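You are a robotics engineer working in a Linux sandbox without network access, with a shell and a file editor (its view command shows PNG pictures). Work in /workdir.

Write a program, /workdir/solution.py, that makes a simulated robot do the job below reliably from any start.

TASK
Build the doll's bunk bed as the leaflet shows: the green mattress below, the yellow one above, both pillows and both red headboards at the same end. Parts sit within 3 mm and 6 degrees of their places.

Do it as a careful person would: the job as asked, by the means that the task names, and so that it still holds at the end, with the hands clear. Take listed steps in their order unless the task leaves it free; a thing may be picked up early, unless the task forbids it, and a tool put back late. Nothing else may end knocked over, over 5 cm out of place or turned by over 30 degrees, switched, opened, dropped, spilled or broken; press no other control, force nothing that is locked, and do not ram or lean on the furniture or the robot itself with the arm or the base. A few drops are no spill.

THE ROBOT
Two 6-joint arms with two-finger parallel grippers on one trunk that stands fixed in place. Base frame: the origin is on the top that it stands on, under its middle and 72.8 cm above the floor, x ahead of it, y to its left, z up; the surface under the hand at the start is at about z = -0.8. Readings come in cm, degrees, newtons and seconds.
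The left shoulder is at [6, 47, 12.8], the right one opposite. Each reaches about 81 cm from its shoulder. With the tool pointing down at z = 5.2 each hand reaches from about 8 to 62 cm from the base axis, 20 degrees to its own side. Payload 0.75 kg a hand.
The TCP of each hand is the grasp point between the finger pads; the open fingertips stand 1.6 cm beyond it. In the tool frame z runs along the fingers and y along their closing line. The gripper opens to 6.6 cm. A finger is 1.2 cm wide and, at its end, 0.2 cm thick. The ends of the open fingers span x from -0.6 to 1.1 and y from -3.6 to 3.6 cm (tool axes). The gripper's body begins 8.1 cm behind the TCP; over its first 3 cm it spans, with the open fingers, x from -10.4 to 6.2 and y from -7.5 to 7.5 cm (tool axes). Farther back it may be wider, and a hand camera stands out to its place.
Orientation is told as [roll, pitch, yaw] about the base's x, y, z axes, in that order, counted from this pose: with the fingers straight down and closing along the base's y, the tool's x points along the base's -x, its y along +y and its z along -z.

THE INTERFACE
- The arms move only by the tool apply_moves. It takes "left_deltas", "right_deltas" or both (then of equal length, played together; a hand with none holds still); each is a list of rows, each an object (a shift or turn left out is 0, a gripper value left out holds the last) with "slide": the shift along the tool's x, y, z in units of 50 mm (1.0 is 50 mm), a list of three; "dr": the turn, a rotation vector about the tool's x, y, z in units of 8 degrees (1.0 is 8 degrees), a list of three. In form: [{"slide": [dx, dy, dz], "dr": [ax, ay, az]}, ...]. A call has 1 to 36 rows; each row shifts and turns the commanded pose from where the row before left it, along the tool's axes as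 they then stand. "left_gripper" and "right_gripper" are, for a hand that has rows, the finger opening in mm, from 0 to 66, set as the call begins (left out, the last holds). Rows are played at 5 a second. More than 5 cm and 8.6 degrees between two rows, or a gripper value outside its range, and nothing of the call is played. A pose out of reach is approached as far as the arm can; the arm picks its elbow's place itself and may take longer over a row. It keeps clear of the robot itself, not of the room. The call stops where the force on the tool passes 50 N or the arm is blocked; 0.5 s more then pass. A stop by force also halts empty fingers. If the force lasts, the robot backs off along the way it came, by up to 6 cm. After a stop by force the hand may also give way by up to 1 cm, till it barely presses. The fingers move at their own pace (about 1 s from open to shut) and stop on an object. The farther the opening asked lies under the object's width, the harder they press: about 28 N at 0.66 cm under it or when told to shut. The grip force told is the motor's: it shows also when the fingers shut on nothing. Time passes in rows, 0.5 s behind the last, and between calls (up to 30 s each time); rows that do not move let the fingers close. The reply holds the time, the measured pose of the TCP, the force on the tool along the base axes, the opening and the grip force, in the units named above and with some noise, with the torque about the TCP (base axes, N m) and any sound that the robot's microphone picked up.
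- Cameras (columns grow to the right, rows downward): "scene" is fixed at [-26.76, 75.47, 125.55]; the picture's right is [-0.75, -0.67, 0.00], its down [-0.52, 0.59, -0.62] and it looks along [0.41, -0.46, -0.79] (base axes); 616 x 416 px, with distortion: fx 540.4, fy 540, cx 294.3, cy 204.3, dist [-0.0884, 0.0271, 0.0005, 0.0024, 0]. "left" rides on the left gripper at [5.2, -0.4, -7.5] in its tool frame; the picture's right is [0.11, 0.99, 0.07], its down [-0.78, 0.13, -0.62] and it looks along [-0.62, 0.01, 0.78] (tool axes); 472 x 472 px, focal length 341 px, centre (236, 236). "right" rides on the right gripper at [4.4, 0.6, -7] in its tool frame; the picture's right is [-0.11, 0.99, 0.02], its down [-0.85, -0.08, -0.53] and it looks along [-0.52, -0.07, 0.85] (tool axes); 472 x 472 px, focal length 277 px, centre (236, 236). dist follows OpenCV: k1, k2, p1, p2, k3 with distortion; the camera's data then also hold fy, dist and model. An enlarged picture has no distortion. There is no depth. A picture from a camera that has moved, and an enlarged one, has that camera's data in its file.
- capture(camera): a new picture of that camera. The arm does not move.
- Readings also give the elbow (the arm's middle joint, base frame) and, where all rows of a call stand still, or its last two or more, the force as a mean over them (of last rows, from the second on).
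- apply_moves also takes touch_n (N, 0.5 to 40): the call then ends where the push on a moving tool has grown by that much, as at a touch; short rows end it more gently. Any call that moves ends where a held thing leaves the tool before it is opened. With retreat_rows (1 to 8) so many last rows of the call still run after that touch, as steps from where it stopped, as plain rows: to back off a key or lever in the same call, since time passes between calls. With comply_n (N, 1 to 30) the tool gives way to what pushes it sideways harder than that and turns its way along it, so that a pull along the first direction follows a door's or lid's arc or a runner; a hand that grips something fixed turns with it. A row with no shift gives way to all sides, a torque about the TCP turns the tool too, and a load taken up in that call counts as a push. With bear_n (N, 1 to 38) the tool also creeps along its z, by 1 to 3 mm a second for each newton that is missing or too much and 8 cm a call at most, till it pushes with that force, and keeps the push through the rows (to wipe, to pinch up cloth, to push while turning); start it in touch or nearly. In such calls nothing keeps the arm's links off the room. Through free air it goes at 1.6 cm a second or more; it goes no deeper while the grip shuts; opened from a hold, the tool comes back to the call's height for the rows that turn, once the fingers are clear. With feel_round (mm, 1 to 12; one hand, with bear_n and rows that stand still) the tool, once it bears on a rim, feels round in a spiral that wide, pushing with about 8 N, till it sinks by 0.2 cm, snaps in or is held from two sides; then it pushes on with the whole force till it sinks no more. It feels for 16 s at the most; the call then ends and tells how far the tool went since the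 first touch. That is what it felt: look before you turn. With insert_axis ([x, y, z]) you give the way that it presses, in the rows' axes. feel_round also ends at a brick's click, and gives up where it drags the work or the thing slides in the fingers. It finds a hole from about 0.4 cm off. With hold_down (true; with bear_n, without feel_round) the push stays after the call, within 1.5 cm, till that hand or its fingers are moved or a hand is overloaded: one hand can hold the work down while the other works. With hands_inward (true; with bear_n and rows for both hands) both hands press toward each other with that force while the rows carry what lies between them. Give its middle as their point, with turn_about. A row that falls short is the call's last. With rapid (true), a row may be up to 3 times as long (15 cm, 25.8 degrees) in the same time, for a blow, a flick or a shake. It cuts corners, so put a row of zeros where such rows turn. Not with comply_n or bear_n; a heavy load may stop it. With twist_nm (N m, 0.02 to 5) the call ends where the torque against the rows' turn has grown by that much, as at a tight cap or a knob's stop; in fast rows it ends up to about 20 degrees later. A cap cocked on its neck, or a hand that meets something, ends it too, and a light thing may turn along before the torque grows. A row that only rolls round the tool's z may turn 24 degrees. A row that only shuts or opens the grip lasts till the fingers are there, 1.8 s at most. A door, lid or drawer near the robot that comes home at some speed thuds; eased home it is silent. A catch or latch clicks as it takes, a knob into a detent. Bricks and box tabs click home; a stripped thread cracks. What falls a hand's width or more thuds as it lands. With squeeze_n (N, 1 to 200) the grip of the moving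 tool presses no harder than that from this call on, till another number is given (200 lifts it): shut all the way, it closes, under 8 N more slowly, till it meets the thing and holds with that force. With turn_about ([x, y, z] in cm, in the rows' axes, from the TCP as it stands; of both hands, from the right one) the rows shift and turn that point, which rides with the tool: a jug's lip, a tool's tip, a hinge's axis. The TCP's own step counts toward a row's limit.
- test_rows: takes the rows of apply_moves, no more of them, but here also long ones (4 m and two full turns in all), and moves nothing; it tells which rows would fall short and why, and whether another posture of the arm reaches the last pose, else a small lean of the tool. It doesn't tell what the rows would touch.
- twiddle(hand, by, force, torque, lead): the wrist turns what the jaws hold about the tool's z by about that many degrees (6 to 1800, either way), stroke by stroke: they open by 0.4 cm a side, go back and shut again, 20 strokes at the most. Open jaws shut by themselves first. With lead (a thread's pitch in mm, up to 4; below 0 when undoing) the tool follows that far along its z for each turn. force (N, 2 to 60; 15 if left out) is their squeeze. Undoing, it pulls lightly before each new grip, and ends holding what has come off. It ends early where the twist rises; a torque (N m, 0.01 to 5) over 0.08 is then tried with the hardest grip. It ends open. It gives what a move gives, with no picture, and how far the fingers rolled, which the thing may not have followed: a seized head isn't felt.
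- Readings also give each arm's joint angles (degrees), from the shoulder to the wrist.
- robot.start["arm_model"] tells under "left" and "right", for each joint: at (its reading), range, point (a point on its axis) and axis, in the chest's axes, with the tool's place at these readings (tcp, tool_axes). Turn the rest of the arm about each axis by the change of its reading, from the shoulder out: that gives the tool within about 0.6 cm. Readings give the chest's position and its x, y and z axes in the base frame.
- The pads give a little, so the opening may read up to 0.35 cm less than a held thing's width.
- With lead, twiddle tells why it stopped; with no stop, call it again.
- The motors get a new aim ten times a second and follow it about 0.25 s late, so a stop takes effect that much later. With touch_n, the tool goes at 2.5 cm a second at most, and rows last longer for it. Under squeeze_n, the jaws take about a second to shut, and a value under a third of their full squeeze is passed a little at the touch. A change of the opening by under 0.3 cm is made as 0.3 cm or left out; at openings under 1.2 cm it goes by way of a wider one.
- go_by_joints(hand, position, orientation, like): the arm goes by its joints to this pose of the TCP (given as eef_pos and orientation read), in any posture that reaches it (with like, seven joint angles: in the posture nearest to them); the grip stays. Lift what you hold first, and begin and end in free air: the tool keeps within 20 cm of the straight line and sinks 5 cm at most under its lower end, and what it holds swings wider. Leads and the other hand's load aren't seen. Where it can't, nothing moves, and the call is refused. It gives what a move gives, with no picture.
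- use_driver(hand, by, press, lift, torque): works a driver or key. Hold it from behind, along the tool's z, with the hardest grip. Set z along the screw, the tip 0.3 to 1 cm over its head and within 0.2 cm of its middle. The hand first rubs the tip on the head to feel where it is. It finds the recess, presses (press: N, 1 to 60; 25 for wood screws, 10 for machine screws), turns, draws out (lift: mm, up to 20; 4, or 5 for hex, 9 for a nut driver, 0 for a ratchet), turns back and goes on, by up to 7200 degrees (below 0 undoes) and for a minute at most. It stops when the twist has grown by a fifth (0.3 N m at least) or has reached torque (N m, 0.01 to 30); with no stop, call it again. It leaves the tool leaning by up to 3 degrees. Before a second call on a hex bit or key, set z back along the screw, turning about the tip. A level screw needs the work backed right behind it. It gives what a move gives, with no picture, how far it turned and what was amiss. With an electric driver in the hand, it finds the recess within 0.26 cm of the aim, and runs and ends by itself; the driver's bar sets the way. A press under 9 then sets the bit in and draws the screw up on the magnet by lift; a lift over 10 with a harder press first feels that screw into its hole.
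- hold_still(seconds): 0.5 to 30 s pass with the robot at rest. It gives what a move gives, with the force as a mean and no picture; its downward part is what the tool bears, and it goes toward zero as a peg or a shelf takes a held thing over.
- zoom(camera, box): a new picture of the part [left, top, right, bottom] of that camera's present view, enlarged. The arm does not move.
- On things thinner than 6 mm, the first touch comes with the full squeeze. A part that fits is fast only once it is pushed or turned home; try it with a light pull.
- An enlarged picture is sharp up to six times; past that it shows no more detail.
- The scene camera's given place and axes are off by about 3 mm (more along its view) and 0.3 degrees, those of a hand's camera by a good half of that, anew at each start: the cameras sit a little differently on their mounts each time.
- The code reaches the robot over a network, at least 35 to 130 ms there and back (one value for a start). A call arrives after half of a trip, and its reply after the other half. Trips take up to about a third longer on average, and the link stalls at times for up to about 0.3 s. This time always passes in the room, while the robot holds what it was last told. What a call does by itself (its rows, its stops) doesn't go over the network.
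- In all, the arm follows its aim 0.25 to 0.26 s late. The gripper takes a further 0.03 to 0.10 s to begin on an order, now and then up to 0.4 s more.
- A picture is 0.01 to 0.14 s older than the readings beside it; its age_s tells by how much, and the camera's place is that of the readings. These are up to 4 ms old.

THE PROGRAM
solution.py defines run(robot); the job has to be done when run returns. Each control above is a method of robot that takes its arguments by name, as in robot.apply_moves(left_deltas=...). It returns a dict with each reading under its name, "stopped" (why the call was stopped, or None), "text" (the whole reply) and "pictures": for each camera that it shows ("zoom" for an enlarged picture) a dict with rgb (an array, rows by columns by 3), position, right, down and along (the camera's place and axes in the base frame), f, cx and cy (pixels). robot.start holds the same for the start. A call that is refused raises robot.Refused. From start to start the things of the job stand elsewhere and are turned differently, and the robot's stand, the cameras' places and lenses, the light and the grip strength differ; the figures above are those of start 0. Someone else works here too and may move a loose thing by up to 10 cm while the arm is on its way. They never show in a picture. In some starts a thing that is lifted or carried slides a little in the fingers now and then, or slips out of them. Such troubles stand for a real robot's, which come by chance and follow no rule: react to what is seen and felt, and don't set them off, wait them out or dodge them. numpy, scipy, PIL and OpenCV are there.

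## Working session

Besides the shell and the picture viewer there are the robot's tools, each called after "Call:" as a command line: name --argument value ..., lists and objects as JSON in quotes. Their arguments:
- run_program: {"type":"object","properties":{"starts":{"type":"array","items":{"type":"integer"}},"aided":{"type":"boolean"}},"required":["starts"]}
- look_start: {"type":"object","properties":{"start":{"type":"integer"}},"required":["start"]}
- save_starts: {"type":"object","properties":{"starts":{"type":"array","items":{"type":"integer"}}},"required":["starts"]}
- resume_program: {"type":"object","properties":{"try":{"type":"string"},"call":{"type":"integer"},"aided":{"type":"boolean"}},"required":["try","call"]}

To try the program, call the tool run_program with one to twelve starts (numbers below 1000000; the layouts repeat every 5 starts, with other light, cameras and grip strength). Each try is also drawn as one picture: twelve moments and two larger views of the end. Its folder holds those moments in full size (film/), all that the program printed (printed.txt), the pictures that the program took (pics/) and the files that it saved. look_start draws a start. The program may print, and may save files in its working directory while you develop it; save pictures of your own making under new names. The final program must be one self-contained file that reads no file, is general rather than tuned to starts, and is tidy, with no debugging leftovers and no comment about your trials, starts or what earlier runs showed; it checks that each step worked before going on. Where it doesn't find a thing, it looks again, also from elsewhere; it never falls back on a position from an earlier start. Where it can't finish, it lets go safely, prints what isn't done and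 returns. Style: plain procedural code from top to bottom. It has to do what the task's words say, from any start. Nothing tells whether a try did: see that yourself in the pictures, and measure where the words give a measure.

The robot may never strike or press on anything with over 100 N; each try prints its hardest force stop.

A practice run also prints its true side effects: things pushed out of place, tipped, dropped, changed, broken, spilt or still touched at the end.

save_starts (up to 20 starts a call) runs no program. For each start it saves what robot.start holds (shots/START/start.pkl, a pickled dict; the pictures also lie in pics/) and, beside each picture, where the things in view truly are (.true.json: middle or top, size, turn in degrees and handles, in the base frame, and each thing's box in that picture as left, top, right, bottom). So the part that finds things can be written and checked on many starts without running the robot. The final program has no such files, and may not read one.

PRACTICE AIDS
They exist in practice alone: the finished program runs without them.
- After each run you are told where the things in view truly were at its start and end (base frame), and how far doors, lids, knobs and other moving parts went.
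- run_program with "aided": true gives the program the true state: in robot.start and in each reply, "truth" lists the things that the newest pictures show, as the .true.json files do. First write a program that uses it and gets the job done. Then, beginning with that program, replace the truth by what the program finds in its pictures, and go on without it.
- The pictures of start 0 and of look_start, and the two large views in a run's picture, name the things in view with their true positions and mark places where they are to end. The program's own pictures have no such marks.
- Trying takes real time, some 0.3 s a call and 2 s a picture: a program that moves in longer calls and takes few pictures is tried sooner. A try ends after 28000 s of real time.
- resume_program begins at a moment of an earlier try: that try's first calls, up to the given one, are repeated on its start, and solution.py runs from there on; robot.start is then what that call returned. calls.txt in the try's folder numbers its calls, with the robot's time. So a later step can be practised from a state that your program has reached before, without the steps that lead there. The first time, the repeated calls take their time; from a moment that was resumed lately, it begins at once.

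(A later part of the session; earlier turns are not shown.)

View /workdir/pics/m.png

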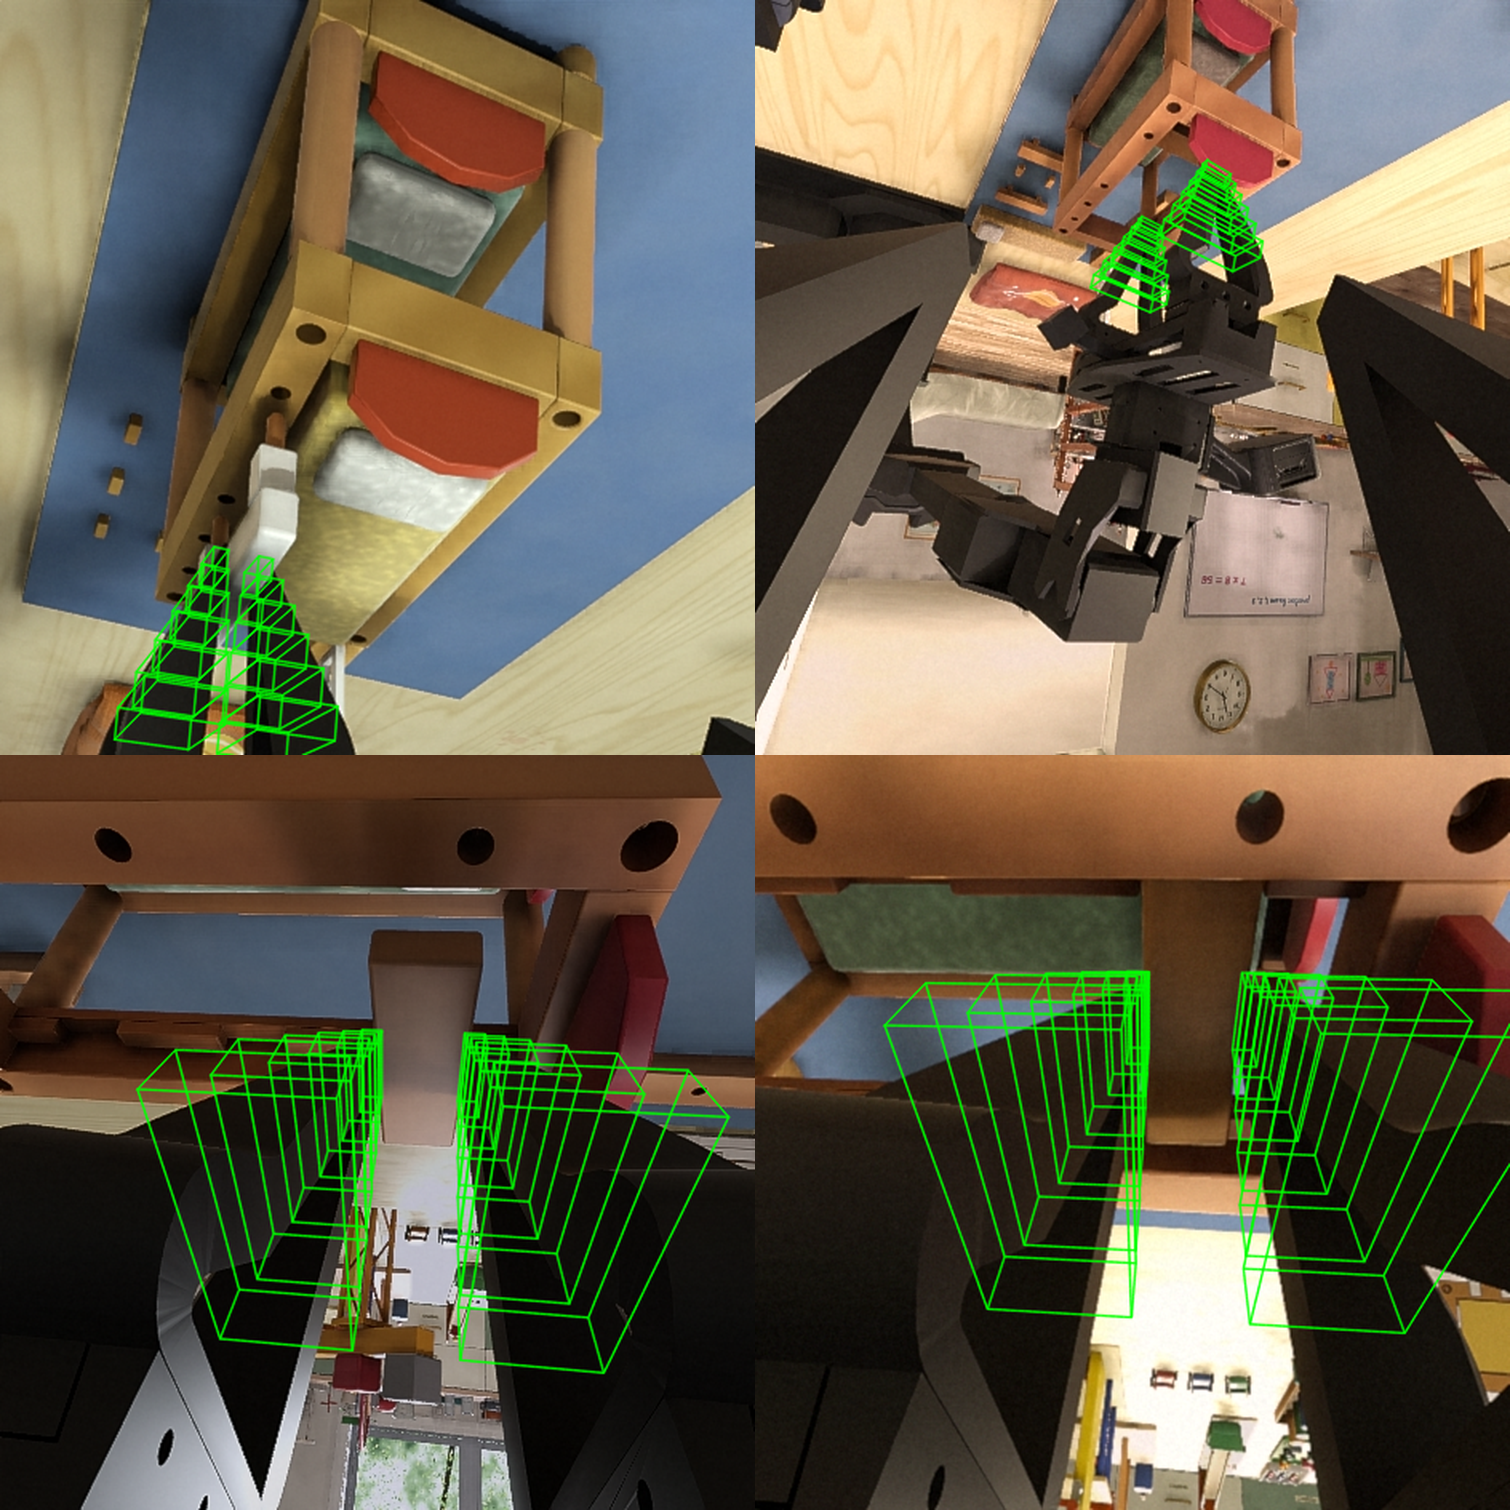

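```bash
cd /workdir && wc -l src/*.py && cat build.sh
```

```text
  218 src/a_base.py
  125 src/b_shapes.py
  258 src/c_vision.py
  174 src/d_1_space.py
  112 src/d_2_calib.py
  119 src/d_3_find.py
  347 src/d_4_work.py
 1353 total
#!/bin/bash
# build.sh [extra files]: concatenates src into solution.py
cd /workdir; cat src/a_base.py src/b_shapes.py src/c_vision.py src/d_*.py "$@" > solution.py; cp solution.py dev/S.py; python3 -m py_compile solution.py; rm -rf __pycache__
```

```bash
cd /workdir && cat src/a_base.py src/b_shapes.py
```

```text
"""Builds the doll's bunk bed in the leaflet's order. Lengths are in cm, angles in degrees."""
from itertools import product

import cv2
import numpy as np
from numpy.linalg import inv, norm
from scipy.spatial.transform import Rotation

# ---------------------------------------------------------------- poses


def pose(rotation, position):
    T = np.eye(4)
    T[:3, :3], T[:3, 3] = rotation, position
    return T


def shift(x, y, z):
    return pose(np.eye(3), (x, y, z))


def turn(x, y, z):
    return pose(cv2.Rodrigues(np.radians([x, y, z]))[0], (0, 0, 0))


def from_six(six):
    return shift(*six[:3]) @ turn(*six[3:])


def to_six(T):
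    return np.r_[T[:3, 3], Rotation.from_matrix(T[:3, :3]).as_rotvec(degrees=True)]


def carry(T, points):
    return np.asarray(points, float) @ T[:3, :3].T + T[:3, 3]


def unit(v):
    return v / np.maximum(norm(v, axis=-1, keepdims=True), 1e-12)


def heading(v):
    return np.degrees(np.arctan2(v[1], v[0]))


def raised(T, height):
    return shift(0, 0, height) @ T


# ---------------------------------------------------------------- arm model

SHOULDER = {'left': np.array([6, 47, 12.8]), 'right': np.array([6, -47, 12.8])}
UPPER_ARM, FOREARM, HAND_LENGTH = 30.594, 30.0, 19.98
JOINT_LOW = np.array([-150, -150, 18, -120, 15, -170])
JOINT_HIGH = np.array([150, -12, 150, 120, 119, 170])
# A joint's aim must lead it by SAG * load, plus FRICTION + LOAD_FRICTION * |load| along its way.
SAG = np.array([0, -0.81, -0.353, -1.548, -1.627, 0])
FRICTION = np.array([0.164, 0.395, 0.275, 0.116, 0.213, 0.184])
LOAD_FRICTION = np.array([0, 0.388, 0.131, 0.88, 0, 0])
# Spread of an arm's errors: joint zeros, flex of shoulder and elbow, its foot, its camera's mount.
ERROR_SPREAD = np.array([3, 2, 2, 4, 4, 4, 0.6, 0.6, 0.3, 0.3, 0.3, 0.4, 0.4, 0.01,
                         0.2, 0.2, 0.25, 0.2, 0.2, 0.2])


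def arm_links(side, q):
    """Frames of the upper arm, the forearm, the wrist and the tool."""
    upper = shift(*SHOULDER[side]) @ turn(0, 0, q[0]) @ turn(0, q[1], 0)
    fore = upper @ shift(UPPER_ARM, 0, 0) @ turn(0, q[2], 0)
    wrist = fore @ shift(FOREARM, 0, 0) @ turn(q[3], 0, 0) @ turn(0, q[4], 0)
    return upper, fore, wrist, wrist @ shift(HAND_LENGTH, 0, 0) @ turn(q[5], 0, 0) @ turn(0, 90, 0)


def forward(side, q):
    return arm_links(side, q)[3]


def inverse(side, T):
    wrist = T[:3, 3] - HAND_LENGTH * T[:3, 2] - SHOULDER[side]
    span = norm(wrist)
    bend = np.arccos(np.clip((span ** 2 - UPPER_ARM ** 2 - FOREARM ** 2) / (2 * UPPER_ARM * FOREARM), -1, 1))
    lift = -np.arcsin(wrist[2] / span) - np.arctan2(FOREARM * np.sin(bend), UPPER_ARM + FOREARM * np.cos(bend))
    M = (turn(0, 0, heading(wrist)) @ turn(0, np.degrees(lift + bend), 0)).T @ T @ turn(0, -90, 0)
    return np.degrees([np.arctan2(wrist[1], wrist[0]), lift, bend, np.arctan2(M[1, 0], -M[2, 0]),
                       np.arccos(np.clip(M[0, 0], -1, 1)), np.arctan2(M[0, 1], M[0, 2])])


def joint_loads(side, q):
    """Gravity's moment about each joint, in kg m."""
    upper, fore, wrist, tool = arm_links(side, q)
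    masses = [(1.214, fore[:3, 3]), (2.175, wrist[:3, 3]), (1.0, tool[:3, 3])]
    loads = np.zeros(6)
    for i, at, axis, first in ((1, upper, upper[:3, 1], 0), (2, fore, fore[:3, 1], 1),
                               (3, wrist, fore[:3, 0], 2), (4, wrist, wrist[:3, 1], 2)):
        lever = sum(mass * (place - at[:3, 3]) for mass, place in masses[first:])
        loads[i] = 0.01 * (axis[1] * lever[0] - axis[0] * lever[1])
    return loads


def arm_foot(side, errors):
    return shift(*SHOULDER[side]) @ from_six(errors[8:14]) @ shift(*-SHOULDER[side])


def joint_errors(errors, loads):
    return errors[:6] + np.r_[0, errors[6:8] * (loads[1:3] - (1.5, 0.9)), 0, 0, 0]


def true_tool(side, errors, q):
    """Where the tool really is when the motors read q."""
    return arm_foot(side, errors) @ forward(side, q + joint_errors(errors, joint_loads(side, q)))


def tool_pose(arm):
    return true_tool(arm['side'], arm['errors'], arm['q'])


def camera_mount(arm):
    return arm['mount'] @ from_six(arm['errors'][14:])


def joints_for(arm, tool):
    q = inverse(arm['side'], inv(arm_foot(arm['side'], arm['errors'])) @ tool)
    return q - joint_errors(arm['errors'], joint_loads(arm['side'], q - arm['errors'][:6]))


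def joint_room(arm, tool):
    """Degrees left to the nearest joint limit; below zero the pose is out of reach."""
    q = inverse(arm['side'], inv(arm_foot(arm['side'], arm['errors'])) @ tool) - arm['errors'][:6]
    return min((q - JOINT_LOW).min(), (JOINT_HIGH - q).min())


# ---------------------------------------------------------------- moving


def read_pose(reply, side):
    rotation = Rotation.from_euler('xyz', reply[side + '_orientation'], degrees=True).as_matrix()
    return pose(rotation @ np.diag([-1, 1, -1]), reply[side + '_eef_pos'])


def take_readings(job, reply):
    for side, arm in job['arms'].items():
        arm['q'] = inverse(side, read_pose(reply, side))
        arm['opening'], arm['squeeze'] = reply[side + '_opening'], reply[side + '_grasp_force']
    job['stop'] = reply.get('stopped') or ''


def lead(side, q, sense):
    """The joint aims that hold the arm at q while its joints turn in this sense."""
    loads = joint_loads(side, q)
    return q + SAG * loads + sense * (FRICTION + LOAD_FRICTION * np.abs(loads))


def resting_aim(arm):
    return forward(arm['side'], lead(arm['side'], arm['q'], 0))


def play(job, arm, aims, rest, opening=None):
    """Sends the arm's aim through these poses; False if it was stopped or fell short."""
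    rows = []
    for aim in aims:
        step = to_six(inv(arm['aim']) @ aim)
        for left in range(int(max(norm(step[:3]) / 4.7, norm(step[3:]) / 8.2)) + 1, 0, -1):
            step = to_six(inv(arm['aim']) @ aim) / left
            slide, spin = np.round(step[:3] / 5, 3), np.round(step[3:] / 8, 3)
            rows.append({'slide': slide.tolist(), 'dr': spin.tolist()})
            arm['aim'] = arm['aim'] @ from_six(np.r_[slide * 5, spin * 8])
    rows += [{'slide': [0, 0, 0]}] * rest
    grip = {} if opening is None else {arm['side'] + '_gripper': float(np.clip(10 * opening, 0, 66))}
    for first in range(0, len(rows), 36):
        reply = job['robot'].apply_moves(**{arm['side'] + '_deltas': rows[first:first + 36]}, **grip)
        take_readings(job, reply)
        if reply['stopped'] or 'out of reach' in reply['text']:
            arm['aim'] = resting_aim(arm)
            return False
    return True


def between(side, start, goal, share):
    """A pose on the way between two postures: the TCP goes straight, the wrist turns evenly."""
    line = (1 - share) * forward(side, start)[:3, 3] + share * forward(side, goal)[:3, 3]
    return pose(forward(side, start + share * (goal - start))[:3, :3], line)


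def move(job, arm, *tools, pace=2.5, free=True, opening=None):
    """Takes the tool through these poses, at most `pace` cm a row. What it misses by in free air is learnt."""
    side, aims, last = arm['side'], [], arm['q']
    for tool in tools:
        start, goal = last, joints_for(arm, tool)
        way = norm(forward(side, goal)[:3, 3] - forward(side, start)[:3, 3])
        count = int(1.5 * max(way / pace, np.abs(goal - start).max() / 7.5)) + 2
        for t in np.arange(1, count + 1) / count:
            q = inverse(side, between(side, start, goal, t * t * (3 - 2 * t)))
            q = np.clip(q, JOINT_LOW - 3, JOINT_HIGH + 3)
            led = lead(side, q, np.clip((q - last) * count ** 2 / 0.05, -1, 1))
            aims.append(forward(side, led))
            last = q
    done = play(job, arm, aims, 2, opening)
    if done and free:
        miss = norm(to_six(inv(forward(side, last)) @ forward(side, arm['q'])) / np.repeat((0.3, 0.9), 3))
        arm['aim'] = forward(side, led + (0.9 - 0.7 / (1 + miss ** 2)) * (arm['q'] - last))
    return done


def sunk(arm, depth):
    """The joints after the shoulder alone has lowered the tool by so much."""
    return arm['q'] + (0, np.degrees(depth / norm(tool_pose(arm)[:2, 3] - SHOULDER[arm['side']][:2])), 0, 0, 0, 0)


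def sink(job, arm, depth):
    """Lowers the tool by the shoulder. Friction holds the other joints, so it strays less than in a move."""
    goal = sunk(arm, depth)
    play(job, arm, [forward(arm['side'], lead(arm['side'], goal, np.sign(goal - arm['q'])))], 2)


def set_grip(job, arm, opening):
    if not play(job, arm, [], 5, opening):
        play(job, arm, [], 3, opening)


# ---------------------------------------------------------------- the parts
# A part's x points to the head end, its y to the bed's front (the rail with the small holes).
# Boxes are (x0, x1, y0, y1, z0, z1, rounding), rods (x, y, radius, z0, z1), holes (x, y, z, radius).

CORNERS = [(x, y) for x in (-8.2, 8.2) for y in (-3.7, 3.7)]
POST_HEIGHT = 7.2
RING = np.array([(np.cos(a), np.sin(a), 0) for a in np.arange(16) * np.pi / 8])
RING_WAY = np.cross((0, 0, 1), RING)

# gates: heights over its seat at which it meets a narrow place. keys: the points that must pass there,
# play: their room along x and y, probe: how far it is pushed into a gate before it counts as stuck.
# grips (point, tool yaw), width, bite: how it is held. same: turns that leave it the same.
# stands, lies: (turn about x, turn about y, height over the board) as laid out, and after a fall.
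# holder: how deep it stands in one. stand_off, slant: they keep its foot clear of the rails on the way down.
ONE_WAY, TWO_WAYS = [np.eye(4)], [np.eye(4), turn(0, 0, 180)]
MATTRESS = {'gates': [0.8], 'keys': [(7.3, 0, 0), (-7.3, 0, 0)], 'play': (0.2, 0.15), 'probe': 0,
            'grips': [((0.2, 0, 1.45), 180), ((0.2, 0, 1.45), 0)], 'width': 5.7, 'bite': 0.4, 'same': ONE_WAY,
            'stands': [(0, 0, 0)], 'lies': [(0, 0, 0)], 'holder': 0}
KINDS = {
    'lower frame': {'same': ONE_WAY, 'stands': [(0, 0, 3.2)], 'lies': [], 'holder': 0},
    'green mattress': MATTRESS,
    'yellow mattress': MATTRESS,
    'upper frame': {'gates': [1.2], 'keys': [(x, y, -2) for x, y in CORNERS], 'play': (0.14, 0.14), 'probe': 0.7,
                    'grips': [((0, y, -0.65), yaw) for y in (3.7, -3.7) for yaw in (180, 0)], 'width': 1.4,
                    'bite': 0.65, 'same': ONE_WAY, 'stands': [(0, 0, 2)], 'lies': [(0, 0, 2)], 'holder': 0},
    'ladder': {'gates': [1.1], 'keys': [(1.3, -1.08, -1.1), (-1.3, -1.08, -1.1)], 'play': (0.07, 0.07), 'probe': 0.5,
               'grips': [((0, 0, 1.5), -90), ((0, 0, 1.5), 90)], 'width': 3.7, 'bite': 0.7, 'same': ONE_WAY,
               'stands': [(2.5, 0, 12.45), (-2.5, 0, 12.45)], 'lies': [(-90, 0, 0.3), (84, 0, 1.5)], 'holder': 2.3,
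               'stand_off': 2.5, 'slant': shift(0, -1, -1) @ turn(1.8, 0, 0) @ shift(0, 1, 1)},
    'guard rail': {'gates': [1.1], 'keys': [(3, 0, -1.1), (-3, 0, -1.1)], 'play': (0.07, 0.07), 'probe': 0.5,
                   'grips': [((0, 0, 2.15), 0)], 'width': 1.0, 'bite': 0.65, 'same': TWO_WAYS,
                   'stands': [(0, 0, 1.6)], 'lies': [(90, 0, 0.5), (-90, 0, 0.5)], 'holder': 1.6},
    'post': {'gates': [1.2], 'keys': [(0, 0, -4.7)], 'play': (0.12, 0.12), 'probe': 0,
             'grips': [((0, 0, 2.3), 0)], 'width': 1.4, 'bite': 1.2,
             'same': [turn(0, 0, yaw) @ turn(flip, 0, 0) for flip in (0, 180) for yaw in range(0, 360, 20)],
             'stands': [(0, 0, 5.2)], 'lies': [(0, 90, 0.7)], 'holder': 1.5},
    'slat': {'gates': [1.6, 0.48], 'keys': [(x, y, -0.4) for x in (-0.9, 0.9) for y in (-2.95, 2.95)],
             'play': (0.08, 0.07), 'probe': 0.5, 'grips': [((0, 0, 0.05), 90)], 'width': 1.8, 'bite': 0.3,
             'same': TWO_WAYS, 'stands': [(0, 0, 1.1), (0, 0, 0.4)], 'lies': [(0, 0, 0.4)], 'holder': 0}}

# The leaflet's steps: the part, the frame that takes it, and its place in that frame.
STEPS = ([('green mattress', 'lower frame', (0, 0, -0.8))]
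         + [('post', 'lower frame', (x, y, POST_HEIGHT / 2)) for x, y in CORNERS]
         + [('upper frame', 'lower frame', (0, 0, POST_HEIGHT + 2))]
         + [('slat', 'upper frame', (x, 0, -1.2)) for x in (5, 0, -5)]
         + [('yellow mattress', 'upper frame', (0, 0, -0.8)), ('guard rail', 'upper frame', (2.6, 3.7, 0)),
            ('ladder', 'upper frame', (-4.5, 4.78, 0))])


def box_distances(boxes, points):
    """Distance of each point from each box, negative inside."""
    out = np.maximum(boxes[:, 0:6:2] - points[:, None], points[:, None] - boxes[:, 1:6:2])
    return norm(np.maximum(out, 0), axis=2) + np.minimum(out.max(2), 0)


def spaced(low, high, step):
    count = max(int((high - low) / step), 1)
    return low + (np.arange(count) + 0.5) * (high - low) / count


def make_shape(size, boxes=(), rods=(), holes=(), blanks=(), step=0.25, slack=0.035):
    """Samples edges and coloured spots. Blanks only hide things: they stand for curved pieces."""
    solid = np.array([box for _, box in boxes] + list(blanks), float).reshape(-1, 7) * size
    edges, spots = [], []
    for i, (colour, _) in enumerate(boxes):
        rounding = solid[i, 6]
        low, high = solid[i, 0:6:2] + rounding, solid[i, 1:6:2] - rounding
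        rest = np.delete(solid, i, 0)
        for k, sign_a, sign_b in product(range(3), (-1, 1), (-1, 1)):
            way, a, b = np.roll(np.eye(3), -k, 0) * [[1], [sign_a], [sign_b]]
            for along in spaced(low[k] + 0.05, high[k] - 0.05, step):
                core = np.where(way > 0, along, np.where(a + b > 0, high, low))
                if (box_distances(rest, core[None] + (a + b) * rounding) > 0.03).all():
                    edges.append(np.r_[core, way, a, b, rounding])
        for k, end in product(range(3), (0, 1)):
            grid = [[solid[i, 2 * k + end]] if j == k else spaced(low[j], high[j], 3 * step) for j in range(3)]
            spots += [(colour, spot) for spot in product(*grid)]
    for colour, rod in rods:
        x, y, radius, z0, z1 = np.array(rod) * size
        spots += [(colour, spot) for z in spaced(z0, z1, 0.7) for spot in (x, y, z) + RING[::2] * radius]
    points = np.array([spot for _, spot in spots])
    return {'boxes': solid, 'rods': np.array([rod for _, rod in rods]).reshape(-1, 5) * size,
            'holes': np.array(holes).reshape(-1, 4) * size, 'edges': np.array(edges).reshape(-1, 13),
            'spots': points, 'colours': np.array([colour for colour, _ in spots]),
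            'hull': np.vstack([points] + [list(product(box[:2], spaced(*box[2:4], 0.5), box[5:6])) for box in solid[len(boxes):]]),
            'middle': (points.min(0) + points.max(0)) / 2, 'slack': slack,
            'bounds': np.vstack([solid] + [size * np.array([x - r, x + r, y - r, y + r, z0, z1, 0])
                                           for _, (x, y, r, z0, z1) in rods])}


def make_shapes(size):
    def painted(colour, pieces):
        return [(colour, piece) for piece in pieces]

    frame = painted('wood', [(-8.9, 8.9, 3, 4.4, -2, 0, 0.03), (-8.9, 8.9, -4.4, -3, -2, 0, 0.03),
                             (7.5, 8.9, -3, 3, -2, 0, 0.03), (-8.9, -7.5, -3, 3, -2, 0, 0.03)])
    frame += painted('red', [(7.8, 8.6, -2.7, 2.7, 0, 1.4, 0.03)])
    arch = [(7.8, 8.6, -half, half, 1.4, top, 0) for half, top in ((2.7, 2), (2.2, 2.5), (1.4, 2.8))]
    sockets = [(x, y, 0, 0.37) for x, y in CORNERS]
    base = painted('wood', [(x - 0.9, x + 0.9, -3, 3, -1.6, -0.8, 0.03) for x in (-5, 0, 5)])
    ledges = painted('wood', [(-7.5, 7.5, y, y + 0.6, -2, -1.63, 0.03) for y in (-3, 2.4)])
    ledges += painted('wood', [(x0, x1, y, y + 0.6, -1.63, -1.15, 0.03) for y in (-3, 2.4)
                               for x0, x1 in ((-7.5, -6), (-4, -1), (1, 4), (6, 7.5))])
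    stiles = [(x - 0.45, x + 0.45, -0.31, 0.31, -12.15, 2.2, 0.1) for x in (-1.4, 1.4)]
    hooks = [(x - 0.45, x + 0.45, -1.54, -0.28, 0, 1.2, 0.08) for x in (-1.3, 1.3)]
    rungs = [(-1.3, 1.3, -0.26, 0.26, z - 0.27, z + 0.27, 0.1) for z in 2.19 * np.arange(5) - 10.17]
    shapes = {
        'lower frame': make_shape(size, frame + base, holes=sockets, blanks=arch),
        'upper frame': make_shape(size, frame + ledges, blanks=arch,
                                  holes=sockets + [(x, 3.7, 0, 0.26) for x in (5.6, -0.4, -3.2, -5.8)]),
        'post': make_shape(size, rods=painted('wood', [(0, 0, 0.7, -3.6, 3.6), (0, 0, 0.34, 3.6, 4.7),
                                                       (0, 0, 0.34, -4.7, -3.6)])),
        'slat': make_shape(size, painted('wood', [(-0.9, 0.9, -2.95, 2.95, -0.4, 0.4, 0.06)]), step=0.15),
        'guard rail': make_shape(size, painted('white', [(-4, 4, -0.5, 0.5, 1.5, 2.8, 0.15),
                                                         (2.5, 3.5, -0.5, 0.5, 0, 1.6, 0.05),
                                                         (-3.5, -2.5, -0.5, 0.5, 0, 1.6, 0.05)]),
                                 painted('wood', [(x, 0, 0.2, -1.1, 0) for x in (-3, 3)]), step=0.15),
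        'ladder': make_shape(size, painted('white', stiles + hooks + rungs),
                             painted('wood', [(x, -1.08, 0.21, -1.1, 0) for x in (-1.3, 1.3)]), step=0.2)}
    for colour in ('green', 'yellow'):
        shapes[colour + ' mattress'] = make_shape(size, [(colour, (-7.3, 7.3, -2.85, 2.85, 0, 1.95, 0.3)),
                                                         ('white', (3.7, 6.7, -2.2, 2.2, 1.6, 2.7, 0.25))], slack=0.1)
    return shapes
```

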